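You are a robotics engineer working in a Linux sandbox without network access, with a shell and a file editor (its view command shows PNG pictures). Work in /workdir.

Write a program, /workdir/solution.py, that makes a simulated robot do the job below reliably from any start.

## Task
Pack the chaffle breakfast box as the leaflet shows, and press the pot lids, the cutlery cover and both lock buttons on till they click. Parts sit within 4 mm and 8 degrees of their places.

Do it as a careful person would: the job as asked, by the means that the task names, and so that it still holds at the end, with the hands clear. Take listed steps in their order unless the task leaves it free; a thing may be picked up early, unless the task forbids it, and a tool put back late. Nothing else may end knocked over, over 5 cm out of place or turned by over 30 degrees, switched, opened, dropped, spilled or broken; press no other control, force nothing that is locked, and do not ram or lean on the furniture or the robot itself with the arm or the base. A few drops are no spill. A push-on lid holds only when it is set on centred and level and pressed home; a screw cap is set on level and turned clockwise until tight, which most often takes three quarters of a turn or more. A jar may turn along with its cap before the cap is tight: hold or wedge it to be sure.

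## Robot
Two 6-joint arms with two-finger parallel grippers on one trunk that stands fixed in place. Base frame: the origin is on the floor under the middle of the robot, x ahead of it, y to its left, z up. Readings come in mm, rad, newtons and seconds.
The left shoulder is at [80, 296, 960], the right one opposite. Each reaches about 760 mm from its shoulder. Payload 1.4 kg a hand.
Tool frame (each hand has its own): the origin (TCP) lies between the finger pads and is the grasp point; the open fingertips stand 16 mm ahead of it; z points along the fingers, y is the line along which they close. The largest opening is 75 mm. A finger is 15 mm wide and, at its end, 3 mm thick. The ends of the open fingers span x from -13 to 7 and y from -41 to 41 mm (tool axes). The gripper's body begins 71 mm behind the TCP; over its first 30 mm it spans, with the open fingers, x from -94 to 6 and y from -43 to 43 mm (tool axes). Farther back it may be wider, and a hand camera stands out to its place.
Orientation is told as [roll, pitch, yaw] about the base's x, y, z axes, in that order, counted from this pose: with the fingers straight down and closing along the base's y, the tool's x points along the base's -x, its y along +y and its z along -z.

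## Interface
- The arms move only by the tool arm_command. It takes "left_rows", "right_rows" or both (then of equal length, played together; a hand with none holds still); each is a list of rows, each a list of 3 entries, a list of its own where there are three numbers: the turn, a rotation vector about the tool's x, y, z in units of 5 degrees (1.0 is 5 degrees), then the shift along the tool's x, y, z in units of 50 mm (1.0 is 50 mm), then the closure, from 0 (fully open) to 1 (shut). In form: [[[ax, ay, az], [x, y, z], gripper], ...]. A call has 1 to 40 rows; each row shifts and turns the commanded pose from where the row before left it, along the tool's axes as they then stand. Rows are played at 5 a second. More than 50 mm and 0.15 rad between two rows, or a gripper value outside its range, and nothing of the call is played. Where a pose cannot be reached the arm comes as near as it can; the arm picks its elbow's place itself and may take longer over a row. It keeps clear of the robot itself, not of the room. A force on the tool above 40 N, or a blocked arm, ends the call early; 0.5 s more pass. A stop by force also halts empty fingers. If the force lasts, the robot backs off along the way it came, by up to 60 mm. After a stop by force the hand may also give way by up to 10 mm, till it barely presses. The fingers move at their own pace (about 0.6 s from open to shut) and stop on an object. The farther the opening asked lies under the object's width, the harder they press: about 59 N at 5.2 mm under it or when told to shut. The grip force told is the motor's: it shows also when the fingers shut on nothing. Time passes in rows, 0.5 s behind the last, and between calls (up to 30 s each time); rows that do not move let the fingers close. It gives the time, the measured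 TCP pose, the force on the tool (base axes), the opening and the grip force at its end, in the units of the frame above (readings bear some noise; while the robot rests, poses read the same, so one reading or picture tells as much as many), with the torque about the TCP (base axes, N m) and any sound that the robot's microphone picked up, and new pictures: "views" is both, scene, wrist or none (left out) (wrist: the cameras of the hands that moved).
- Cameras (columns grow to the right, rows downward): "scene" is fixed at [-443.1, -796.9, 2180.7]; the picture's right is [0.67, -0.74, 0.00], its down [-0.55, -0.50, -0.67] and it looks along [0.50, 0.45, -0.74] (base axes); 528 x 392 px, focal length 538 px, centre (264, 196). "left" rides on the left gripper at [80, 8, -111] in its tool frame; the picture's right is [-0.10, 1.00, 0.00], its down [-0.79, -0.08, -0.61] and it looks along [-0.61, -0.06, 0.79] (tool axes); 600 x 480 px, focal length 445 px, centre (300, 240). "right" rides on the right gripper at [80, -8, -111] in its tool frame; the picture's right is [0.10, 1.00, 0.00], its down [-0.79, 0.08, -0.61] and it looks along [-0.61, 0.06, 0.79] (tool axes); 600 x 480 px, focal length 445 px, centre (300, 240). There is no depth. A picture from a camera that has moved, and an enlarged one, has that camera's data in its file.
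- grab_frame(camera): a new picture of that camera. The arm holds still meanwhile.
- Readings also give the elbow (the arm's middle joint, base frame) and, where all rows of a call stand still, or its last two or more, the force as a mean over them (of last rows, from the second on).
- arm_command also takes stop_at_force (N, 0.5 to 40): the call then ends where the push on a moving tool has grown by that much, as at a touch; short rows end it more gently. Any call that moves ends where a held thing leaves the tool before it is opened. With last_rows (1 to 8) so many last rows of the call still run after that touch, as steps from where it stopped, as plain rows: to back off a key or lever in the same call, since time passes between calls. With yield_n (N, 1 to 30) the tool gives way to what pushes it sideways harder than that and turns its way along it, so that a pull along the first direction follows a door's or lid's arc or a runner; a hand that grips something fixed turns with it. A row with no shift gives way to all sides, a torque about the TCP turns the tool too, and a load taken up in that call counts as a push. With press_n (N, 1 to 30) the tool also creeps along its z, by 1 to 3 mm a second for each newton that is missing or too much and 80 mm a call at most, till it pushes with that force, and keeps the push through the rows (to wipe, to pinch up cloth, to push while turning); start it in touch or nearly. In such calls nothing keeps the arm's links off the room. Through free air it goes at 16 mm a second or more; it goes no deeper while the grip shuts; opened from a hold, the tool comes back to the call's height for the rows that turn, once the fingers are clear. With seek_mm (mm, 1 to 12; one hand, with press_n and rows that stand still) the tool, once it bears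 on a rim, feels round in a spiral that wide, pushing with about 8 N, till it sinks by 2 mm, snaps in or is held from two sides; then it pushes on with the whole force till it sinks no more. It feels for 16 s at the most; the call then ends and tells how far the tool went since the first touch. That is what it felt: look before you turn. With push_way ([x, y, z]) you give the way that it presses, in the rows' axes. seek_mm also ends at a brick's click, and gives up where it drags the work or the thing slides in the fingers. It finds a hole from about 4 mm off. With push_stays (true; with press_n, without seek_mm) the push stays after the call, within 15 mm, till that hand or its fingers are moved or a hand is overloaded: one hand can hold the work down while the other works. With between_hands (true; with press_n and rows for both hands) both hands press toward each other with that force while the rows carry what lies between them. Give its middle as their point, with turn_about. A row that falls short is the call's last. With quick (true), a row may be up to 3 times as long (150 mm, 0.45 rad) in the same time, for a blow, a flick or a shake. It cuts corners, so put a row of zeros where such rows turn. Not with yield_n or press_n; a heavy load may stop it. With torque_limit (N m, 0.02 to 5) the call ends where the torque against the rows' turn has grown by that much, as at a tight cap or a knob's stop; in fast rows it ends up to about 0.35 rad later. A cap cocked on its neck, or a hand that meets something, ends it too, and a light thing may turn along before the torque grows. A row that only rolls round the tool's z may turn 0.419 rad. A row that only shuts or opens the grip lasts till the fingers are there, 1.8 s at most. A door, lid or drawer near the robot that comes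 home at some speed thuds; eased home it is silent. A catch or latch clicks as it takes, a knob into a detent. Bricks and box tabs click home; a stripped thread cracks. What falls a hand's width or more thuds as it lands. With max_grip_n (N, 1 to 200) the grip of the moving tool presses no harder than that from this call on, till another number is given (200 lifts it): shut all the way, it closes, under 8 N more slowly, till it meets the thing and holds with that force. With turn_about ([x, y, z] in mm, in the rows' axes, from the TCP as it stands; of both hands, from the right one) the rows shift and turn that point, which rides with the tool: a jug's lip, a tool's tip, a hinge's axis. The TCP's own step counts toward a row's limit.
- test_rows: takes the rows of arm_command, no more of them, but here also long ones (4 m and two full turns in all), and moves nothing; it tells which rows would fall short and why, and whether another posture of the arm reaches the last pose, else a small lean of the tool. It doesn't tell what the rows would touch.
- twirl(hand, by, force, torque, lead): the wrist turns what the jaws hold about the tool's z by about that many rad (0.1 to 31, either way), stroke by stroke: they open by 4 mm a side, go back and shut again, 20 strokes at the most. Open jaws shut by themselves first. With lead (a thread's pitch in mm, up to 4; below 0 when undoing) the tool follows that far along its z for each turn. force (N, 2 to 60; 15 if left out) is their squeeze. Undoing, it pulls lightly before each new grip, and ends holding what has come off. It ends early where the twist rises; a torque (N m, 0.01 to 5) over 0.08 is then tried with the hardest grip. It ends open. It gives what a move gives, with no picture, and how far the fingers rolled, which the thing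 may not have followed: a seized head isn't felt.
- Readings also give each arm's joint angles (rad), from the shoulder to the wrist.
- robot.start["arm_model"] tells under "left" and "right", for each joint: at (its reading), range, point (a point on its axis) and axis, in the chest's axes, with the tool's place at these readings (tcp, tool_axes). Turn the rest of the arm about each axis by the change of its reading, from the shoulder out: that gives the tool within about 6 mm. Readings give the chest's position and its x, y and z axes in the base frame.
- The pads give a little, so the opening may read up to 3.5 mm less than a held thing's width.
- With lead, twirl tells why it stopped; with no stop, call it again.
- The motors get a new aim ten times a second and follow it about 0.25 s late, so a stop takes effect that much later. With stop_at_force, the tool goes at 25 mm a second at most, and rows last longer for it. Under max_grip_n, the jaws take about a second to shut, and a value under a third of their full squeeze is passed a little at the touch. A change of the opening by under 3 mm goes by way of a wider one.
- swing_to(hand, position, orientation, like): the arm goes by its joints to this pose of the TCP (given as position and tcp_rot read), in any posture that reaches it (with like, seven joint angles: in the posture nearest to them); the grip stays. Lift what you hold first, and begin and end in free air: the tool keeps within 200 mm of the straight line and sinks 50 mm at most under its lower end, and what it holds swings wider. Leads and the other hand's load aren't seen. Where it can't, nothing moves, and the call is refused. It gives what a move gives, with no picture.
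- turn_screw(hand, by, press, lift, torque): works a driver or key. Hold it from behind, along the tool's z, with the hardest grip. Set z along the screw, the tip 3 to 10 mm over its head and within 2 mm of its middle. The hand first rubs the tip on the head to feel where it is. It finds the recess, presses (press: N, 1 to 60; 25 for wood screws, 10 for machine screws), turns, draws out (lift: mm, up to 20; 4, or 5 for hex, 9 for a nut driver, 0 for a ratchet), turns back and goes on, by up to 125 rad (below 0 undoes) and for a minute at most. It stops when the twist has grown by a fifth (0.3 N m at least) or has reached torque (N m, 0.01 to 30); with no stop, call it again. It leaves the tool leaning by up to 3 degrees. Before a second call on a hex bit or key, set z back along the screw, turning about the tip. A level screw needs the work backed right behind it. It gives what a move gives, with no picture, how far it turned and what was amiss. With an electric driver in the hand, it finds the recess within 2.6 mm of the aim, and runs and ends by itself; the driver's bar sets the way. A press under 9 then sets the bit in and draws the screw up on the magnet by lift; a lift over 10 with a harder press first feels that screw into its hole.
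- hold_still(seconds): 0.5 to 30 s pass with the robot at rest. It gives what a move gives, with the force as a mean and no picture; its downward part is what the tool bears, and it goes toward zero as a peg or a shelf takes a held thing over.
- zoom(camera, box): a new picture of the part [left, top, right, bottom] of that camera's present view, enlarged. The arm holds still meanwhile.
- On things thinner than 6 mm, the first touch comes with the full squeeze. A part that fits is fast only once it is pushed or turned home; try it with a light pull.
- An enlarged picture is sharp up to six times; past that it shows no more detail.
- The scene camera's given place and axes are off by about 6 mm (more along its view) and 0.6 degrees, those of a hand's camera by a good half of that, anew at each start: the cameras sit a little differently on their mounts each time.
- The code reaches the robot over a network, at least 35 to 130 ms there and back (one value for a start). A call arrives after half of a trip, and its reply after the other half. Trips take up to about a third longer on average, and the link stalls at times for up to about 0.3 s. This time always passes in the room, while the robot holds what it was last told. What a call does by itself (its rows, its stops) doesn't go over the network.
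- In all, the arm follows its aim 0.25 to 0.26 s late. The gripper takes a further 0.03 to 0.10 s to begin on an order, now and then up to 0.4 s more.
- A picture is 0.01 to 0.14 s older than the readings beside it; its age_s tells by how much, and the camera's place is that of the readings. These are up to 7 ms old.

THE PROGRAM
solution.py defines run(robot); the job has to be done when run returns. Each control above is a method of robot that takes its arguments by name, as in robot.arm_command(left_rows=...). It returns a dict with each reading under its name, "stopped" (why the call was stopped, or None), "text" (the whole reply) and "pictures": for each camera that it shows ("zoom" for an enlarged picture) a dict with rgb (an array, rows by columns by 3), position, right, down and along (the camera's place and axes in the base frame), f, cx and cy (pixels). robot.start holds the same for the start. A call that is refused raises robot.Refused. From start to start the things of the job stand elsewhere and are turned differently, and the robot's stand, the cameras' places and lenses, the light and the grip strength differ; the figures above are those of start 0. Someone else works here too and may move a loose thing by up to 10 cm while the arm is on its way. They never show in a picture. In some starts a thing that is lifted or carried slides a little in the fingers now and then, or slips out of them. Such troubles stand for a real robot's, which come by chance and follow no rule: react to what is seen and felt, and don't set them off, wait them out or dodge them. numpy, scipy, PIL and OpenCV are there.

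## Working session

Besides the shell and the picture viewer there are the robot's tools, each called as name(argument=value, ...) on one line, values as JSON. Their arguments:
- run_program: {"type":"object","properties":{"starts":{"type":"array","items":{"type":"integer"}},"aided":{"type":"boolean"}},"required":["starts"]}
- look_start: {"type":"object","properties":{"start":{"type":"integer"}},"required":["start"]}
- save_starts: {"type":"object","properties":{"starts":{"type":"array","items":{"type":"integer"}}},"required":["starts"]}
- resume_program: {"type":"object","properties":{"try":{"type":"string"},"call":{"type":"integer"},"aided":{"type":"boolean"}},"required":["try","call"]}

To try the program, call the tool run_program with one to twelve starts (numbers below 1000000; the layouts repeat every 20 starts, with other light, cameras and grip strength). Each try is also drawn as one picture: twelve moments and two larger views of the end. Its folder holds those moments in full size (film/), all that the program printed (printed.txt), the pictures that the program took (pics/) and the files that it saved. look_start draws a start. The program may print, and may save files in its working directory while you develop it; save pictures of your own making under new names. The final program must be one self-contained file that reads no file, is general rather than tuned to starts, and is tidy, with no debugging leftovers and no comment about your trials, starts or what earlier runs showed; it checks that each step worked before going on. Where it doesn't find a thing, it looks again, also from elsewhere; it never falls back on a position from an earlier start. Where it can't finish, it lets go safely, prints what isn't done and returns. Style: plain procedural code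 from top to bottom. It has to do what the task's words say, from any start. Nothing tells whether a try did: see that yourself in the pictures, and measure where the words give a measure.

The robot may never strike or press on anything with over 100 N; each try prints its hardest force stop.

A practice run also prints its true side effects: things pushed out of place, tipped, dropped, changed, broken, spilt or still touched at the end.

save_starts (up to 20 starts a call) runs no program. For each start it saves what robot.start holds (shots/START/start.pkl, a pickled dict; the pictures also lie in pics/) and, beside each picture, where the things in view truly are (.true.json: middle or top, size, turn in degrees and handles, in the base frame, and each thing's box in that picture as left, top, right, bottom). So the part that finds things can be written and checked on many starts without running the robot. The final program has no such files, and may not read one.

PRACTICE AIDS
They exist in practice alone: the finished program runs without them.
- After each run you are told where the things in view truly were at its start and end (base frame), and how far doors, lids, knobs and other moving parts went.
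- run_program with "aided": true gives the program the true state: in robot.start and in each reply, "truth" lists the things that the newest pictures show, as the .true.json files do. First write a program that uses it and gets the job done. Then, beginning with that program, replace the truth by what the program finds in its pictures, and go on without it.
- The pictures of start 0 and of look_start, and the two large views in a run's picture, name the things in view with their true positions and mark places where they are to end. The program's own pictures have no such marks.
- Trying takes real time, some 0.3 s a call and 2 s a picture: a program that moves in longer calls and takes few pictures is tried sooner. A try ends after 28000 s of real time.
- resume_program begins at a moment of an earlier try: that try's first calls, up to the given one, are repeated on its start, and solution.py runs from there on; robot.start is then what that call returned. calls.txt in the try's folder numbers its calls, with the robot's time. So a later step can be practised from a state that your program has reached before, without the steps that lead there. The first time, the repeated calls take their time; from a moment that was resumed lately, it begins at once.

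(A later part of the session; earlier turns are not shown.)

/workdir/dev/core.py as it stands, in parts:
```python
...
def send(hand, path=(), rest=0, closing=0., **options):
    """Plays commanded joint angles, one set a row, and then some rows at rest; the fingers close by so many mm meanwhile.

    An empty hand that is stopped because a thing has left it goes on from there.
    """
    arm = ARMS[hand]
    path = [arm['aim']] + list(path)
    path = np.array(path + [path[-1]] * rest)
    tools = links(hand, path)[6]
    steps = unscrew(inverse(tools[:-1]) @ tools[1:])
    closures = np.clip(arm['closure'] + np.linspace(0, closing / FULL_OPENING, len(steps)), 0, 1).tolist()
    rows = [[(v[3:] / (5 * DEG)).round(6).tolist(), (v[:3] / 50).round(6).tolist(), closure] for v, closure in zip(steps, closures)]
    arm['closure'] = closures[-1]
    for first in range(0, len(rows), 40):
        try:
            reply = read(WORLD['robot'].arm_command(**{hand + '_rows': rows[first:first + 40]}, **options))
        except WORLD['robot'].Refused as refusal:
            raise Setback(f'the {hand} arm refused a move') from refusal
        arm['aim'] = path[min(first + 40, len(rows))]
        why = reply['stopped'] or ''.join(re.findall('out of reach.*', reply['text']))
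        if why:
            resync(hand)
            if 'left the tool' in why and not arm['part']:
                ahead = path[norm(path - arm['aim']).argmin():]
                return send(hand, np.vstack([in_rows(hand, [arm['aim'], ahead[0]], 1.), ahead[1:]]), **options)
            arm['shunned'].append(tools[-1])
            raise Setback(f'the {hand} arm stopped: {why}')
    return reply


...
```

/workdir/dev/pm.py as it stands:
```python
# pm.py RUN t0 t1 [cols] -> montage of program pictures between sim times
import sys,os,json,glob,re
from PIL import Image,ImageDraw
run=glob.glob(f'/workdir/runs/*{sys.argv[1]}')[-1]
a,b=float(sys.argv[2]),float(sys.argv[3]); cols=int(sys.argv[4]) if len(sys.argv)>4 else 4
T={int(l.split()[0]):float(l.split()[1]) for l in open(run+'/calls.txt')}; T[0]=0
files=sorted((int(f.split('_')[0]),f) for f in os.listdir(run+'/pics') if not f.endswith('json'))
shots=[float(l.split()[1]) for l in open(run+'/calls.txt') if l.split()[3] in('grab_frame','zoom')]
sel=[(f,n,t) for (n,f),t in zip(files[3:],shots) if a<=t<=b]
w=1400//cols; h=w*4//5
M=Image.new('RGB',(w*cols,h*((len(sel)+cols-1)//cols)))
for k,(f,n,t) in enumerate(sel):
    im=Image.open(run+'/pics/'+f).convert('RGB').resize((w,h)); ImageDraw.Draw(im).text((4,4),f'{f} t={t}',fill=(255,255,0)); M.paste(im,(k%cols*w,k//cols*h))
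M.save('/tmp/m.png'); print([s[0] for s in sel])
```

run_program(starts=[221,220,222,233,234,236,228,237])

```text
start 221: the program ran to its end; ended at 1213 s after 900 calls; force stops 0; side effects: none; picture: runs/041_start221/film.png
truly, at the start (base frame, mm): breakfast box middle [579.0, 3.0, 778.0], turned -91.0 degrees; long divider middle [660.0, 260.0, 775.0], turned -90.0 degrees; short divider middle [628.0, 260.0, 775.0], turned -90.0 degrees; short divider middle [596.0, 260.0, 775.0], turned -90.0 degrees; ice pack middle [743.0, 340.0, 766.0], turned -177.0 degrees; chaffle half middle [758.0, 228.0, 763.0], turned 85.0 degrees; chaffle half middle [547.0, 210.0, 763.0], turned 82.0 degrees; chaffle half middle [328.0, 200.0, 763.0], turned -65.0 degrees; sausage link middle [332.0, 74.0, 750.0], turned -87.0 degrees; sausage link middle [604.0, 529.0, 750.0], turned -179.0 degrees; syrup pot middle [387.0, 93.0, 759.0], turned -135.0 degrees; cream cheese pot middle [340.0, -95.0, 759.0], turned -96.0 degrees; breakfast box lid middle [591.0, -303.0, 748.0], turned -90.0 degrees; travel fork middle [384.0, -381.0, 744.0], turned -89.0 degrees; travel spoon middle [339.0, -430.0, 744.0], turned 87.0 degrees; pot lid middle [443.0, -3.0, 745.0], turned -69.0 degrees
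truly, at the end (base frame, mm): breakfast box middle [444.0, 8.0, 778.0], turned -93.0 degrees; breakfast box lid middle [445.0, 9.0, 810.0], turned -93.0 degrees; travel fork middle [456.0, 8.0, 811.0], turned -93.0 degrees; travel spoon middle [434.0, 10.0, 811.0], turned -93.0 degrees; cutlery cover middle [445.0, 9.0, 816.0], turned -93.0 degrees; lock button middle [438.0, -115.0, 815.0], turned -17.0 degrees; lock button middle [451.0, 131.0, 815.0], turned 141.0 degrees; sausage board middle [405.0, 392.0, 744.0], turned -72.0 degrees; toast rack middle [448.0, 240.0, 751.0], turned -90.0 degrees; divider stand middle [602.0, 253.0, 752.0], turned -94.0 degrees
packed: long divider 0.7 mm/0 deg, short divider 0.7 mm/0 deg, short divider 1.5 mm/0 deg, lid 0.1 mm/0 deg, ice pack 1.9 mm/2 deg, cover clicked, cheese pot 0.6 mm/0 deg, syrup pot 1.7 mm/0 deg, fork 1.4 mm/0 deg, pot lid clicked, pot lid clicked, button clicked, button clicked, chaffle 1.6 mm/0 deg, chaffle 1.7 mm/1 deg, chaffle 2.0 mm/1 deg, chaffle 2.1 mm/0 deg, sausage 2.1 mm/0 deg, sausage 2.1 mm/1 deg, spoon 0.7 mm/0 deg
the job is done

start 220: the program ran to its end; ended at 1315 s after 946 calls; force stops 0; side effects: none; picture: runs/041_start220/film.png
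truly, at the start (base frame, mm): breakfast box middle [571.0, 8.0, 778.0], turned -94.0 degrees; long divider middle [729.0, 254.0, 775.0], turned -118.0 degrees; short divider middle [701.0, 269.0, 775.0], turned -118.0 degrees; short divider middle [673.0, 285.0, 775.0], turned -118.0 degrees; ice pack middle [613.0, 460.0, 766.0], turned -78.0 degrees; chaffle half middle [434.0, 163.0, 768.0], turned 118.0 degrees; chaffle half middle [551.0, 385.0, 763.0], turned -179.0 degrees; chaffle half middle [555.0, 273.0, 746.0], turned -71.0 degrees; chaffle half middle [333.0, 328.0, 763.0], turned 76.0 degrees; sausage link middle [375.0, 517.0, 750.0], turned -45.0 degrees; sausage link middle [688.0, 450.0, 750.0], turned 55.0 degrees; cream cheese pot middle [437.0, 53.0, 759.0], turned 82.0 degrees; breakfast box lid middle [595.0, -306.0, 748.0], turned -89.0 degrees; travel fork middle [400.0, -338.0, 744.0], turned -94.0 degrees; travel spoon middle [340.0, -366.0, 744.0], turned -82.0 degrees; pot lid middle [345.0, 89.0, 745.0], turned 102.0 degrees
truly, at the end (base frame, mm): breakfast box middle [417.0, -70.0, 778.0], turned -94.0 degrees; breakfast box lid middle [418.0, -70.0, 810.0], turned -94.0 degrees; travel fork middle [429.0, -71.0, 811.0], turned -94.0 degrees; travel spoon middle [407.0, -70.0, 811.0], turned -97.0 degrees; cutlery cover middle [418.0, -70.0, 816.0], turned -94.0 degrees; lock button middle [425.0, 53.0, 815.0], turned -147.0 degrees; lock button middle [408.0, -192.0, 815.0], turned -146.0 degrees; sausage board middle [425.0, 418.0, 744.0], turned -97.0 degrees; toast rack middle [458.0, 237.0, 751.0], turned -84.0 degrees
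trying again at 772 s, because the right hand did not get the chaffle
trying again at 802 s, because the right hand did not get the chaffle
trying again at 814 s, because the right arm stopped: out of reach, approached as far as the arm can: row 15 (row 15: the arm would meet the robot's body; short by 9.0 mm and 0.0 rad)
packed: long divider 0.7 mm/0 deg, short divider 0.3 mm/1 deg, short divider 1.4 mm/0 deg, lid 0.3 mm/0 deg, ice pack 3.1 mm/0 deg, cover clicked, cheese pot 0.3 mm/0 deg, syrup pot 0.6 mm/0 deg, fork 1.1 mm/0 deg, pot lid clicked, pot lid clicked, button clicked, button clicked, chaffle 1.7 mm/1 deg, chaffle 1.6 mm/1 deg, chaffle 1.1 mm/1 deg, chaffle 1.5 mm/1 deg, sausage 1.0 mm/0 deg, sausage 2.0 mm/0 deg, spoon 1.3 mm/2 deg
the job is done

start 222: the program ran to its end; ended at 1377 s after 999 calls; force stops 0; side effects: none; picture: runs/041_start222/film.png
truly, at the start (base frame, mm): breakfast box middle [563.0, -110.0, 778.0], turned -90.0 degrees; long divider middle [745.0, 158.0, 775.0], turned -79.0 degrees; short divider middle [713.0, 152.0, 775.0], turned -79.0 degrees; short divider middle [682.0, 146.0, 775.0], turned -79.0 degrees; ice pack middle [675.0, 291.0, 766.0], turned 119.0 degrees; chaffle half middle [401.0, 253.0, 769.0], turned -141.0 degrees; chaffle half middle [328.0, 308.0, 763.0], turned 79.0 degrees; chaffle half middle [332.0, 146.0, 763.0], turned 100.0 degrees; chaffle half middle [753.0, 307.0, 763.0], turned 61.0 degrees; sausage link middle [485.0, 367.0, 759.0], turned 43.0 degrees; sausage link middle [506.0, 239.0, 750.0], turned 178.0 degrees; syrup pot middle [431.0, 16.0, 759.0], turned -121.0 degrees; cream cheese pot middle [387.0, -48.0, 759.0], turned -85.0 degrees; breakfast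 box lid middle [598.0, -400.0, 748.0], turned -90.0 degrees; travel fork middle [370.0, -448.0, 744.0], turned -118.0 degrees; travel spoon middle [383.0, -189.0, 744.0], turned 9.0 degrees
truly, at the end (base frame, mm): breakfast box middle [411.0, -31.0, 778.0], turned -92.0 degrees; breakfast box lid middle [411.0, -31.0, 810.0], turned -92.0 degrees; travel fork middle [423.0, -32.0, 811.0], turned -93.0 degrees; travel spoon middle [398.0, -30.0, 811.0], turned -92.0 degrees; cutlery cover middle [411.0, -31.0, 816.0], turned 88.0 degrees; lock button middle [415.0, 92.0, 815.0], turned 17.0 degrees; lock button middle [406.0, -154.0, 815.0], turned -59.0 degrees; sausage board middle [453.0, 319.0, 744.0], turned -106.0 degrees; linen caddy middle [553.0, 660.0, 771.0], turned -90.0 degrees; toast rack middle [448.0, 140.0, 751.0], turned -90.0 degrees
trying again at 240 s, because the box is not where it was
trying again at 1305 s, because no grip serves for the spoon
packed: long divider 2.9 mm/1 deg, short divider 1.4 mm/0 deg, short divider 0.9 mm/0 deg, lid 0.3 mm/0 deg, ice pack 2.4 mm/0 deg, cover clicked, cheese pot 0.9 mm/0 deg, syrup pot 1.0 mm/0 deg, fork 0.8 mm/0 deg, pot lid clicked, pot lid clicked, button clicked, button clicked, chaffle 0.8 mm/1 deg, chaffle 1.6 mm/1 deg, chaffle 2.4 mm/1 deg, chaffle 2.1 mm/1 deg, sausage 2.6 mm/2 deg, sausage 2.5 mm/0 deg, spoon 0.8 mm/1 deg
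the job is done

start 233: the program ran to its end; ended at 629 s after 479 calls; force stops 1, the hardest at 42 N; side effects: none; picture: runs/041_start233/film.png
truly, at the start (base frame, mm): breakfast box middle [536.0, -92.0, 778.0], turned -94.0 degrees; long divider middle [735.0, 120.0, 775.0], turned -102.0 degrees; short divider middle [704.0, 127.0, 775.0], turned -102.0 degrees; short divider middle [673.0, 134.0, 775.0], turned -102.0 degrees; ice pack middle [677.0, 285.0, 766.0], turned 178.0 degrees; chaffle half middle [566.0, 296.0, 763.0], turned 139.0 degrees; chaffle half middle [421.0, 160.0, 770.0], turned -98.0 degrees; chaffle half middle [383.0, 389.0, 768.0], turned -88.0 degrees; chaffle half middle [485.0, 151.0, 770.0], turned -98.0 degrees; sausage link middle [451.0, 283.0, 756.0], turned 150.0 degrees; sausage link middle [287.0, 225.0, 750.0], turned -90.0 degrees; syrup pot middle [298.0, -20.0, 759.0], turned -150.0 degrees; cream cheese pot middle [400.0, -40.0, 759.0], turned 100.0 degrees; breakfast box lid middle [548.0, -400.0, 748.0], turned -90.0 degrees; travel fork middle [343.0, -384.0, 744.0], turned -94.0 degrees; travel spoon middle [287.0, -374.0, 744.0], turned -83.0 degrees
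truly, at the end (base frame, mm): breakfast box middle [413.0, -89.0, 778.0], turned -95.0 degrees; long divider middle [413.0, -89.0, 771.0], turned 175.0 degrees; short divider middle [465.0, -38.0, 771.0], turned -95.0 degrees; short divider middle [286.0, -181.0, 741.0], turned -91.0 degrees; ice pack middle [677.0, 285.0, 766.0], turned 178.0 degrees; chaffle half middle [566.0, 296.0, 763.0], turned 139.0 degrees; chaffle half middle [421.0, 160.0, 770.0], turned -98.0 degrees; chaffle half middle [383.0, 389.0, 768.0], turned -88.0 degrees; chaffle half middle [485.0, 151.0, 770.0], turned -98.0 degrees; sausage link middle [451.0, 283.0, 756.0], turned 150.0 degrees; syrup pot middle [298.0, -20.0, 759.0], turned -150.0 degrees; breakfast box lid middle [548.0, -400.0, 748.0], turned -90.0 degrees; travel fork middle [343.0, -384.0, 744.0], turned -94.0 degrees; travel spoon middle [287.0, -374.0, 744.0], turned -83.0 degrees; pot lid middle [320.0, -511.0, 745.0], turned -78.0 degrees; pot lid middle [313.0, -268.0, 745.0], turned -116.0 degrees
trying again at 162 s, because the fingers met something beside the pot lid
trying again at 549 s, because the left arm stopped: stopped in row 7 (left hand): the force on the tool passed its limit at 42 N (the readings are from after the stop) (hand on the other arm); the commanded pose is now the measured one
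trying again at 568 s, because no hand can get hold of the short divider
trying again at 578 s, because no hand can get hold of the short divider
trying again at 585 s, because no hand can get hold of the short divider
trying again at 592 s, because no hand can get hold of the short divider
trying again at 599 s, because no hand can get hold of the short divider
trying again at 605 s, because no hand can get hold of the short divider
trying again at 611 s, because no hand can get hold of the short divider
trying again at 618 s, because no hand can get hold of the short divider
stopped, because no hand can get hold of the short divider
packed: long divider 1.0 mm/0 deg, short divider 0.5 mm/0 deg
not done: short divider, sausage, sausage, ice pack, chaffle, chaffle, chaffle, chaffle, syrup pot, cheese pot, pot lid, pot lid, lid, button, button, fork, spoon, cover

start 234: the program ran to its end; ended at 1257 s after 907 calls; force stops 0; side effects: none; picture: runs/041_start234/film.png
truly, at the start (base frame, mm): breakfast box middle [586.0, -23.0, 778.0], turned -91.0 degrees; long divider middle [713.0, 189.0, 775.0], turned -105.0 degrees; short divider middle [682.0, 197.0, 775.0], turned -105.0 degrees; short divider middle [651.0, 205.0, 775.0], turned -105.0 degrees; ice pack middle [537.0, 412.0, 766.0], turned -108.0 degrees; chaffle half middle [333.0, 405.0, 763.0], turned -97.0 degrees; chaffle half middle [744.0, 307.0, 763.0], turned 12.0 degrees; chaffle half middle [419.0, 255.0, 754.0], turned -151.0 degrees; chaffle half middle [433.0, 113.0, 768.0], turned 100.0 degrees; sausage link middle [397.0, 435.0, 754.0], turned 119.0 degrees; sausage link middle [337.0, 177.0, 750.0], turned 124.0 degrees; syrup pot middle [441.0, -3.0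, 759.0], turned -172.0 degrees; cream cheese pot middle [378.0, 65.0, 759.0], turned 177.0 degrees; breakfast box lid middle [599.0, -342.0, 748.0], turned -87.0 degrees; travel fork middle [403.0, -400.0, 744.0], turned -90.0 degrees; travel spoon middle [348.0, -441.0, 744.0], turned -99.0 degrees
truly, at the end (base frame, mm): breakfast box middle [428.0, -28.0, 778.0], turned -90.0 degrees; breakfast box lid middle [428.0, -28.0, 810.0], turned -90.0 degrees; travel fork middle [441.0, -28.0, 811.0], turned -91.0 degrees; travel spoon middle [416.0, -28.0, 811.0], turned -91.0 degrees; cutlery cover middle [428.0, -28.0, 816.0], turned -90.0 degrees; lock button middle [427.0, 95.0, 815.0], turned -99.0 degrees; lock button middle [428.0, -151.0, 815.0], turned -21.0 degrees; toast rack middle [448.0, 190.0, 751.0], turned -90.0 degrees; linen caddy middle [553.0, 710.0, 771.0], turned -90.0 degrees
trying again at 354 s, because the long divider sits askew
trying again at 463 s, because the short divider has shifted
trying again at 470 s, because the left arm cannot go straight there
packed: long divider 1.3 mm/0 deg, short divider 1.0 mm/0 deg, short divider 0.3 mm/1 deg, lid 0.1 mm/0 deg, ice pack 2.3 mm/0 deg, cover clicked, cheese pot 0.9 mm/0 deg, syrup pot 0.5 mm/0 deg, fork 0.8 mm/1 deg, pot lid clicked, pot lid clicked, button clicked, button clicked, chaffle 2.0 mm/0 deg, chaffle 1.1 mm/0 deg, chaffle 1.1 mm/1 deg, chaffle 1.8 mm/1 deg, sausage 1.6 mm/0 deg, sausage 1.1 mm/1 deg, spoon 0.9 mm/1 deg
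the job is done

start 236: the program ran to its end; ended at 1205 s after 884 calls; force stops 0; side effects: none; picture: runs/041_start236/film.png
truly, at the start (base frame, mm): breakfast box middle [570.0, -109.0, 778.0], turned -89.0 degrees; long divider middle [682.0, 179.0, 775.0], turned -107.0 degrees; short divider middle [651.0, 189.0, 775.0], turned -107.0 degrees; short divider middle [621.0, 198.0, 775.0], turned -107.0 degrees; ice pack middle [735.0, 339.0, 766.0], turned 58.0 degrees; chaffle half middle [341.0, 348.0, 763.0], turned 33.0 degrees; chaffle half middle [461.0, -10.0, 763.0], turned -89.0 degrees; chaffle half middle [541.0, 174.0, 763.0], turned 98.0 degrees; chaffle half middle [633.0, 325.0, 763.0], turned 80.0 degrees; sausage link middle [379.0, 273.0, 755.0], turned 23.0 degrees; sausage link middle [540.0, 297.0, 750.0], turned -111.0 degrees; syrup pot middle [436.0, -113.0, 759.0], turned -159.0 degrees; cream cheese pot middle [346.0, 15.0, 759.0], turned -150.0 degrees; breakfast box lid middle [598.0, -400.0, 748.0], turned -90.0 degrees; travel fork middle [398.0, -465.0, 744.0], turned -89.0 degrees; travel spoon middle [342.0, -459.0, 744.0], turned -101.0 degrees
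truly, at the end (base frame, mm): breakfast box middle [413.0, -70.0, 778.0], turned -89.0 degrees; breakfast box lid middle [412.0, -70.0, 810.0], turned -89.0 degrees; travel fork middle [424.0, -68.0, 811.0], turned -89.0 degrees; travel spoon middle [398.0, -70.0, 811.0], turned -87.0 degrees; cutlery cover middle [412.0, -70.0, 816.0], turned -89.0 degrees; lock button middle [414.0, -193.0, 815.0], turned 33.0 degrees; lock button middle [411.0, 53.0, 815.0], turned 85.0 degrees; sausage board middle [445.0, 310.0, 744.0], turned -93.0 degrees; linen caddy middle [553.0, 660.0, 771.0], turned -90.0 degrees; toast rack middle [448.0, 140.0, 751.0], turned -90.0 degrees
trying again at 389 s, because the short divider sits askew
packed: long divider 0.6 mm/0 deg, short divider 0.8 mm/0 deg, short divider 1.2 mm/0 deg, lid 0.1 mm/0 deg, ice pack 2.5 mm/0 deg, cover clicked, cheese pot 0.5 mm/0 deg, syrup pot 0.7 mm/0 deg, fork 1.3 mm/1 deg, pot lid clicked, pot lid clicked, button clicked, button clicked, chaffle 2.0 mm/1 deg, chaffle 1.9 mm/0 deg, chaffle 1.7 mm/0 deg, chaffle 2.1 mm/0 deg, sausage 1.9 mm/1 deg, sausage 1.3 mm/0 deg, spoon 2.5 mm/2 deg
the job is done

start 228: the program ran to its end; ended at 1117 s after 894 calls; force stops 0; side effects: none; picture: runs/041_start228/film.png
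truly, at the start (base frame, mm): breakfast box middle [553.0, 3.0, 778.0], turned -87.0 degrees; long divider middle [653.0, 276.0, 775.0], turned -84.0 degrees; short divider middle [621.0, 272.0, 775.0], turned -84.0 degrees; short divider middle [589.0, 269.0, 775.0], turned -84.0 degrees; ice pack middle [775.0, 154.0, 766.0], turned 62.0 degrees; chaffle half middle [485.0, 393.0, 772.0], turned 136.0 degrees; chaffle half middle [465.0, 251.0, 770.0], turned -101.0 degrees; chaffle half middle [775.0, 309.0, 763.0], turned 61.0 degrees; chaffle half middle [332.0, 158.0, 763.0], turned 86.0 degrees; sausage link middle [359.0, 337.0, 750.0], turned 90.0 degrees; syrup pot middle [414.0, -23.0, 759.0], turned 101.0 degrees; cream cheese pot middle [335.0, -33.0, 759.0], turned 56.0 degrees; breakfast box lid middle [598.0, -300.0, 748.0], turned -90.0 degrees; travel fork middle [322.0, -370.0, 744.0], turned -86.0 degrees; travel spoon middle [386.0, -310.0, 744.0], turned -84.0 degrees; pot lid middle [392.0, 125.0, 745.0], turned 118.0 degrees
truly, at the end (base frame, mm): breakfast box middle [427.0, -27.0, 778.0], turned -87.0 degrees; breakfast box lid middle [428.0, -26.0, 810.0], turned -87.0 degrees; travel fork middle [442.0, -26.0, 811.0], turned -89.0 degrees; travel spoon middle [417.0, -24.0, 811.0], turned -87.0 degrees; cutlery cover middle [428.0, -26.0, 816.0], turned -87.0 degrees; lock button middle [422.0, 96.0, 815.0], turned -13.0 degrees; lock button middle [433.0, -150.0, 815.0], turned 132.0 degrees; divider stand middle [600.0, 267.0, 752.0], turned -67.0 degrees
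trying again at 734 s, because the syrup pot is not where it was
trying again at 973 s, because the button is not where it was
packed: long divider 1.4 mm/0 deg, short divider 2.0 mm/1 deg, short divider 1.8 mm/1 deg, lid 0.0 mm/0 deg, ice pack 3.6 mm/1 deg, cover clicked, cheese pot 1.1 mm/0 deg, syrup pot 0.4 mm/0 deg, fork 2.5 mm/2 deg, pot lid clicked, pot lid clicked, button clicked, button clicked, chaffle 2.6 mm/0 deg, chaffle 2.7 mm/0 deg, chaffle 2.4 mm/0 deg, chaffle 3.1 mm/0 deg, sausage 3.3 mm/3 deg, sausage 1.9 mm/3 deg, spoon 2.9 mm/0 deg
the job is done

start 237: the program ran to its end; ended at 1121 s after 880 calls; force stops 0; side effects: none; picture: runs/041_start237/film.png
truly, at the start (base frame, mm): breakfast box middle [532.0, -162.0, 778.0], turned 89.0 degrees; long divider middle [614.0, 127.0, 775.0], turned -88.0 degrees; short divider middle [582.0, 126.0, 775.0], turned -88.0 degrees; short divider middle [550.0, 125.0, 775.0], turned -88.0 degrees; ice pack middle [514.0, 249.0, 766.0], turned -177.0 degrees; chaffle half middle [497.0, 118.0, 763.0], turned 104.0 degrees; chaffle half middle [630.0, 296.0, 763.0], turned -129.0 degrees; chaffle half middle [785.0, 160.0, 763.0], turned -132.0 degrees; chaffle half middle [651.0, 6.0, 763.0], turned -169.0 degrees; sausage link middle [518.0, 335.0, 750.0], turned -117.0 degrees; sausage link middle [417.0, 357.0, 750.0], turned -127.0 degrees; syrup pot middle [280.0, 231.0, 759.0], turned -40.0 degrees; cream cheese pot middle [390.0, -7.0, 759.0], turned -96.0 degrees; breakfast box lid middle [548.0, -450.0, 748.0], turned -90.0 degrees; travel fork middle [344.0, -500.0, 744.0], turned -81.0 degrees; travel spoon middle [275.0, -473.0, 744.0], turned 83.0 degrees
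truly, at the end (base frame, mm): breakfast box middle [431.0, -90.0, 778.0], turned 89.0 degrees; breakfast box lid middle [432.0, -89.0, 810.0], turned 88.0 degrees; travel fork middle [419.0, -87.0, 811.0], turned 88.0 degrees; travel spoon middle [442.0, -89.0, 811.0], turned 88.0 degrees; cutlery cover middle [432.0, -89.0, 816.0], turned -92.0 degrees; lock button middle [434.0, 33.0, 815.0], turned 161.0 degrees; lock button middle [428.0, -213.0, 815.0], turned 146.0 degrees; sausage board middle [373.0, 257.0, 744.0], turned -88.0 degrees; linen caddy middle [503.0, 610.0, 771.0], turned -90.0 degrees; toast rack middle [398.0, 90.0, 751.0], turned -90.0 degrees
trying again at 172 s, because the fingers met something beside the button
trying again at 831 s, because the left arm stopped: out of reach, approached as far as the arm can: row 1 (row 1: the arm would meet the robot's body; short by 8.0 mm and 0.017 rad)
packed: long divider 0.8 mm/0 deg, short divider 0.5 mm/0 deg, short divider 1.1 mm/1 deg, lid 0.2 mm/0 deg, ice pack 2.0 mm/0 deg, cover clicked, cheese pot 0.5 mm/0 deg, syrup pot 0.7 mm/0 deg, fork 1.5 mm/0 deg, pot lid clicked, pot lid clicked, button clicked, button clicked, chaffle 2.5 mm/1 deg, chaffle 1.3 mm/0 deg, chaffle 2.0 mm/1 deg, chaffle 1.7 mm/1 deg, sausage 1.4 mm/1 deg, sausage 2.0 mm/0 deg, spoon 2.0 mm/1 deg
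the job is done
```

```bash
cd /workdir; awk '$2>495 && $2<570' runs/041_start233/calls.txt | tr '\n' ';' | sed 's/arm_command/A/g; s/grab_frame/G/g; s/ s / /g'; python3 dev/pm.py 041_start233 500 572 4
```

```text
368 498.7 A;369 498.8 G;370 500.4 A;371 501.6 A;372 502.3 A;373 503.1 A;374 504.1 A;375 505.2 A;376 506.0 A;377 506.9 A;378 509.8 A;379 510.6 A;380 511.3 A;381 512.7 A;382 514.3 A;383 514.4 G;384 514.4 G;385 514.5 G;386 515.7 A;387 519.4 A;388 523.5 A;389 525.9 A;390 525.9 G;391 526.0 G;392 527.7 A;393 530.0 A;394 535.6 A;395 541.1 A;396 546.7 A;397 548.5 A;398 549.2 swing_to;399 550.2 A;400 554.5 A;401 556.2 A;402 557.6 A;403 558.4 swing_to;404 559.7 A;405 562.1 A;406 562.1 G;407 563.5 A;408 563.5 G;409 565.7 A;410 565.8 G;411 568.4 A;412 568.4 G;['426_right.png', '427_left.png', '428_left.png', '434_left.png', '435_right.png', '451_left.png', '453_left.png', '455_left.png', '457_right.png', '459_right.png']
```

View /tmp/m.png

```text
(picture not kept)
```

```bash
cd /workdir; sed -n 1,165p src/h_grips.py; sed -n 215,295p src/h_grips.py
```

```text
# ---------------------------------------------------------------- choosing grips

PAD = np.array([(x, 0, z) for z in np.arange(14, -11, -2.5) for x in np.arange(3, max(-13, 0.92 * z - 19), -2.5)])
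FACE_CENTRE = np.array([100, 70])


def pinch(width, corners, enough, frame=np.eye(4), merit=0.):
    """Two opposite faces of a part, across the y of a frame; enough is the area (mm2) that holds well."""
    face = np.zeros(2 * FACE_CENTRE[::-1], np.float32)
    cv2.fillConvexPoly(face, cv2.convexHull(np.round(corners + FACE_CENTRE).astype(np.int32)), 1)
    return dict(width=width, face=cv2.blur(face, (3, 3)), points=cv2.findNonZero(face)[:, 0] - FACE_CENTRE,
                enough=enough, frame=frame, merit=merit)


def area(x0, x1, z0, z1):
    return block(x0, x1, 0, 0, z0, z1)[:, ::2]


def lying_pinch(height, length, thick):
    """Across the height of a plate that has fallen over."""
    return pinch(height, area(-length / 2, length / 2, -thick / 2, thick / 2), 10 * thick, shift(z=height / 2) @ about(0, np.pi / 2), -1.)


PINCHES = {
    'long divider': [pinch(3, area(-77, 77, 2, 53), 200), lying_pinch(54, 150, 6)],
    'short divider': [pinch(3, area(-50, 50, 2, 53), 200), lying_pinch(54, 96, 6)],
    'chaffle': [pinch(12.8, 43 * np.c_[np.cos(np.linspace(0, np.pi)), np.sin(np.linspace(0, np.pi))], 170), lying_pinch(46.4, 12, 9)],
    'ice pack': [pinch(24, area(-41, 41, 5, 50), 120), lying_pinch(53, 80, 13), pinch(24, area(-43, 43, 47, 53), 120, merit=-8.)],
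    'sausage': [pinch(19.8, area(-36, 36, 8, 12), 50)],
    'syrup pot': [pinch(38.2, area(-2, 2, 1, 37), 70)], 'cheese pot': [pinch(38.2, area(-2, 2, 1, 37), 70)],
    'pot lid': [pinch(45.2, area(-2, 2, 1, 9), 32)], 'button': [pinch(20, area(-2, 2, 1, 12), 42)],
    'fork': [pinch(10.8, area(-65, 18, 2, 8), 50)], 'spoon': [pinch(10.8, area(-65, 18, 2, 8), 50)],
    'cover': [pinch(57.2, area(-78, 78, 1, 11), 90)],
    'lid': [pinch(49.6, area(-75, 75, 5, 16), 100)] + [pinch(2.6, area(-40, 40, 5, 16), 100, shift(y=y), -2.) for y in (-23.5, 23.5)],
    'box': [pinch(9.5, area(-4.7, 4.7, 25, 54), 130, shift(y=s * 78.1)) for s in (1, -1)]
    + [pinch(2.5, area(30 * e, 95 * e, 30, 61), 220, shift(y=s * 81.5)) for s in (1, -1) for e in (1, -1)]}
SLANTED = {'long divider': 1., 'short divider': 1., 'chaffle': 1.2, 'ice pack': 1.2, 'sausage': 0.8,
           'lid': 0.3, 'cover': 0.15, 'fork': 0.4, 'spoon': 0.4}
DROPS = {'sausage': (0, 8), 'ice pack': (0, 26), 'fork': (8.5, 12), 'spoon': (8.5, 12), 'chaffle': (0, 8)}
RELEASE = {'fork': 3, 'spoon': 3}
LEVEL_MERIT = np.array([-np.inf, 0, 1.4, 2.3, 2.8, 3.])
HOVER = 45.


def shape_grips(name, which, tools):
    """Centres tool poses, in the part's frame, between the faces of their pinches and tells how well they hold.

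    A tool may come at a slant; 'grip' is its pose once the part has turned into the fingers.
    A grip is 'sound' if the part may be lifted with it.
    """
    count = len(tools)
    out = dict(which=which, tool=tools.copy(), grip=tools.copy(), sound=np.zeros(count, bool),
               span=np.zeros(count), width=np.zeros(count), mark=np.zeros(count))
    for k, faces in enumerate(PINCHES[name]):
        these = which == k
        local = inverse(faces['frame']) @ tools[these]
        pads, sign = apply(local, PAD), np.sign(local[:, 1, 1])
        across = local[:, :3, 1] * sign[:, None]
        reaches, areas, middle = [], [], 0
        for s in (1, -1):
            way = (s * faces['width'] / 2 - pads[..., 1]) / across[:, 1:2]
            hits = pads[..., ::2] + way[..., None] * across[:, None, ::2]
            touch = lookup(faces['face'], hits + FACE_CENTRE)
            reaches.append(np.where(touch > 0.3, s * way, -200).max(1, initial=-200))
            areas.append(touch.sum(1) * 6.25)
            middle = middle + (touch * hits[..., 0]).sum(1) / (2 * touch.sum(1) + 1e-6)
        local[:, :3, 3] += across * (reaches[0] - reaches[1])[:, None] / 2
        slant, hold = np.arccos(np.minimum(across[:, 1], 1)), np.minimum(*areas) / faces['enough']
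        square = screw(np.c_[0 * across, unit(np.cross(across, [0, 1, 0])) * slant[:, None]]) @ local
        square[:, :3, 3] = local[:, :3, 3] * [1, 0, 1]
        lever = abs(middle - apply(inverse(faces['frame']), [KINDS[name]['middle']])[0, 0])
        out['tool'][these], out['grip'][these] = faces['frame'] @ local, faces['frame'] @ square
        out['span'][these], out['width'][these] = sum(reaches), faces['width']
        out['sound'][these] = (hold > 0.6) & (slant < (0.08 if 'divider' in name else 0.22))
        out['mark'][these] = np.where((hold > 0.25) & (slant < SLANTED.get(name, 0) + 0.01),
                                      faces['merit'] + 4 * np.minimum(hold, 1) - lever / 30 - 3 * slant, -np.inf)
    return out


def some_of(table, rows):
    return {key: column[rows] for key, column in table.items()}


def together(*tables):
    return {key: np.concatenate([table[key] for table in tables]) for key in tables[0]}


def best_of(table, count=None):
    order = np.argsort(-table['mark'])
    return some_of(table, order[np.isfinite(table['mark'][order])][:count])


def spots_on(name, which):
    """Poses on the upper faces of pinches."""
    spots = np.zeros((len(which), 4, 4))
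    for k, faces in enumerate(PINCHES[name]):
        x, z = faces['points'][RANDOM.integers(len(faces['points']), size=(2, (which == k).sum()))].T
        spots[which == k] = faces['frame'] @ shift(x[:, 0], 0, z.max(1))
    return spots


def pad_spots(count):
    return shift(*-PAD[RANDOM.integers(len(PAD) // 2, size=count)].T)


def square_grips(name, count):
    """Grips that come square to the faces."""
    which = RANDOM.integers(len(PINCHES[name]), size=count)
    turns = about(1, np.pi + RANDOM.uniform(-1.3, 1.3, count) * RANDOM.choice([0.3, 1], count)) @ about(2, RANDOM.choice([0, np.pi], count))
    return shape_grips(name, which, spots_on(name, which) @ turns @ pad_spots(count))


def slanting_grips(hand, part, count=20000):
    """Grips that come from where the arm can reach."""
    name, away, batches = part['kind'], (centre_of(part) - shoulder(hand))[:2], []
    least = np.arcsin(np.clip((norm(away) - 600) / 240, 0, 0.75))
    while len(batches) < 15 and sum(np.isfinite(batch['mark']).sum() for batch in batches) < 1500:
        which = RANDOM.integers(len(PINCHES[name]), size=count)
        yaw, lean, roll = RANDOM.uniform([-1.3, least, -2.1], [1.3, 1.3, 2.1], (count, 3)).T
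        yaw = np.arctan2(away[1], away[0]) + yaw * RANDOM.choice([0.4, 1], count)
        tools, spots = about(2, yaw) @ about(1, -lean) @ about(2, roll) @ about(1, np.pi), part['pose'] @ spots_on(name, which)
        tools[:, :3, 3] = spots[:, :3, 3]
        good = np.flatnonzero(abs((tools[:, :3, 1] * spots[:, :3, 1]).sum(1)) > np.cos(SLANTED[name]))
        tools, which = tools[good] @ pad_spots(len(good)), which[good]
        good = np.flatnonzero(tools[:, 2, 3] + (tools[:, 2, :3] @ np.vstack(BODY + CAMERA).T).min(1) > TABLE + 2)
        good = good[comfort(hand, tools[good]) > 0][:3000]
        batches.append(shape_grips(name, which[good], inverse(part['pose']) @ tools[good]))
    return together(*batches)


def comfort(hand, tools, q=None):
    """How easily the arm takes tool poses: 1 with room to spare, below 0 where it cannot."""
    q = solve_joints(hand, tools) if q is None else q
    reach = 516 * (np.cos(0.115) - np.cos((np.nan_to_num(q[..., 2]) - 0.24) / 2))
    return np.minimum(np.minimum(joint_room(hand, q) / 0.15, reach / 20), 1)


def rate(hand, tools, openings, worth, maps, lift):
    """Marks for tool poses at which to take or leave a part, coming from and going to a height above."""
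    shape = tools.shape[:-2]
    tools, openings, worth = tools.reshape(-1, 4, 4), np.broadcast_to(openings, shape).ravel(), np.broadcast_to(worth, shape).ravel()
    marks, worth = np.full(len(tools), -np.inf), worth - np.arccos(np.clip(-tools[:, 2, 2], -1, 1)) ** 2
    some = np.flatnonzero(np.isfinite(worth) & (tools[:, 2, 2] < -0.25))
    for height in (lift, 0):
        q = solve_joints(hand, shift(z=height) @ tools[some])
        ease = comfort(hand, None, q)
        worth[some] += ease
        some, q = some[ease > 0.1], q[ease > 0.1]
    marks[some] = worth[some] + LEVEL_MERIT[clearance(tools[some], openings[some], maps)] - 0.12 * abs(q - true_joints(hand))[:, 5]
    cramped = (norm((tools[some, :3, 3] - shoulder(hand))[:, :2]) < 370) | (tools[some, 0] @ [86, 0, -120, 1] < 215) | (tools[some, 0, 3] < 290)
    cramped &= np.isfinite(marks[some])
    marks[some[cramped][body_gap(hand, q[cramped]) < 0]] = -np.inf
    for tool in ARMS[hand]['shunned']:
        marks[some] -= 2 * np.exp(-(norm(tools[some, :2, 3] - tool[:2, 3]) / 40) ** 2 - ((tools[some, :3, :3] - tool[:3, :3]) ** 2).sum((1, 2)) / 0.3)
    return marks.reshape(shape)


def spin_of(name, numbers):
    """Turns about a part's spin axis, chosen by numbers from 0 to 1."""
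    shape = KINDS[name]
    angles = {2: 2 * np.pi * numbers, 0: 0.7 * (2 * numbers - 1) * abs(2 * numbers - 1), None: 0 * numbers}[shape['spin']]
    return shift(*shape['middle']) @ about(shape['spin'] or 0, angles) @ shift(*-shape['middle'])

    def poses_for(ways):
        x, y = spots[(ways[:, 1] % 1 * len(spots)).astype(int)].T
        turns = about(2, 2 * np.pi * ways[:, 0]) @ screw(np.outer(2 * ways[:, 3] - 1, [0, 0, 0, *tilt]))
        return shift(x, y, TABLE - apply(turns, shape['hull'])[..., 2].min(1)) @ turns

    def judge(hand, grips, ways):
        poses = poses_for(ways)
        free = room[cells(apply(poses, EDGE_CLOUDS[part['kind']]))].min(1)
        far = np.min([norm(poses[:, :2, 3] - shoulder(h)[:2]) for h in hands], 0)
        worth = np.where(free > 14, np.minimum(free, 35) / 12 - 3, -np.inf) - np.maximum(far - 480, 0) / 30 - norm(poses[:, :2, 3] - here) / 400
        worth = worth - 1.5 * drop_for(ways) - 15 * norm(np.array(tilt)) * abs(2 * ways[:, 3] - 1)
        return rate(hand, shift(z=drop_for(ways)) @ poses @ grips['grip'][:, None], grips['width'][:, None] + 10, worth, maps, HOVER)
    return dict(key='leave', judge=judge, drop=drop_for, poses=poses_for, size=4, lift=HOVER, count=280)


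def with_task(hand, grips, task, known=None, more=1):
    """The grips that serve for a task as well, each with its best way of doing it; known ways are varied."""
    count = task['count'] * more
    ways = (RANDOM.permuted(np.indices((count, task['size']))[0], axis=0) + RANDOM.random((count, task['size']))) / count
    if known is not None:
        picked = known[RANDOM.integers(len(known), size=count // 3)]
        ways = np.vstack([known[:2], picked + RANDOM.normal(size=picked.shape) * RANDOM.choice([0.015, 0.1], picked.shape), ways[:count // 4 + 1]])
    marks = task['judge'](hand, grips, ways)
    return best_of({**grips, 'mark': grips['mark'] + marks.max(1), task['key']: ways[marks.argmax(1)]})


def improved(hand, name, grips, tasks, rounds=3):
    """Of the grips and of variations of the best, those that serve for all the tasks, the best first."""
    grips = best_of(grips)
    for task in tasks:
        grips = with_task(hand, grips, task)
    for turn in range(rounds if len(grips['mark']) else 0):
        parents = some_of(grips, (RANDOM.random(200) ** 2 * min(len(grips['mark']), 16)).astype(int))
        slanting = abs(parents['tool'] - parents['grip']).max((1, 2)) > 0.005
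        moves = RANDOM.normal(size=(200, 6)) * [5, 0, 3, 0.1, 0.16, 0.1] * RANDOM.choice([0.25, 1], (200, 1)) * 0.8 ** turn
        moves[~slanting, 3::2] = 0
        children = shape_grips(name, parents['which'], parents['tool'] @ screw(moves))
        children = best_of(some_of(children, children['sound'] >= parents['sound']))
        for task in tasks:
            children = with_task(hand, children, task, grips[task['key']][:8])
        grips = best_of(together(grips, children))
    return grips


def top_mark(grips):
    return grips['mark'].max(initial=-np.inf)


def sound_first(grips):
    return some_of(grips, grips['sound']) if grips['sound'].any() else grips


def picks(hand, part, maps):
    """The ways for a hand to get hold of a part, the best first; only the sound ones if there are any."""
    name, task = part['kind'], taking(part, maps)
    grips = sound_first(improved(hand, name, square_grips(name, 300 if KINDS[name]['spin'] is not None else 1500), [task]))
    if name in SLANTED and not (top_mark(grips) > 7 and grips['sound'][0]):
        grips = best_of(together(grips, improved(hand, name, slanting_grips(hand, part), [task], rounds=8)))
    return sound_first(grips)


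def leavings(hand, name, task):
    """The grips with which a hand can set a part down, the best first."""
    return sound_first(improved(hand, name, square_grips(name, 20000 // max(task['count'], 25)), [task], rounds=2))


# ---------------------------------------------------------------- passing a part from hand to hand

HAND_BALLS = np.array([(x, s * y, z, r, s) for s in (1, -1) for x, y, z, r in
                       ((-2, 1, 10, 7), (-7, 2, -1, 11), (-13, 4, -17, 18), (-12, 8, -42, 19), (-40, 8, -48, 22))]
                      + [(x, y, -82, 42, 0) for x in (-22, -66) for y in (-31, 31)]
                      + [(-44, 0, -130, 36, 0), (-44, 0, -175, 40, 0), (86, 0, -120, 27, 0), (35, 0, -120, 22, 0)], float)


def hand_balls(tools, openings):
    return apply(tools, HAND_BALLS[:, :3] + np.multiply.outer(openings, HAND_BALLS[:, 4:] * [0, 0.5, 0]))


def backing(name, tool):
    """How far back along its fingers a hand must go from a grip for them to be clear of the part."""
    return FINGERTIP + 6 - apply(inverse(tool), KINDS[name]['hull'])[..., 2].min(-1)
```

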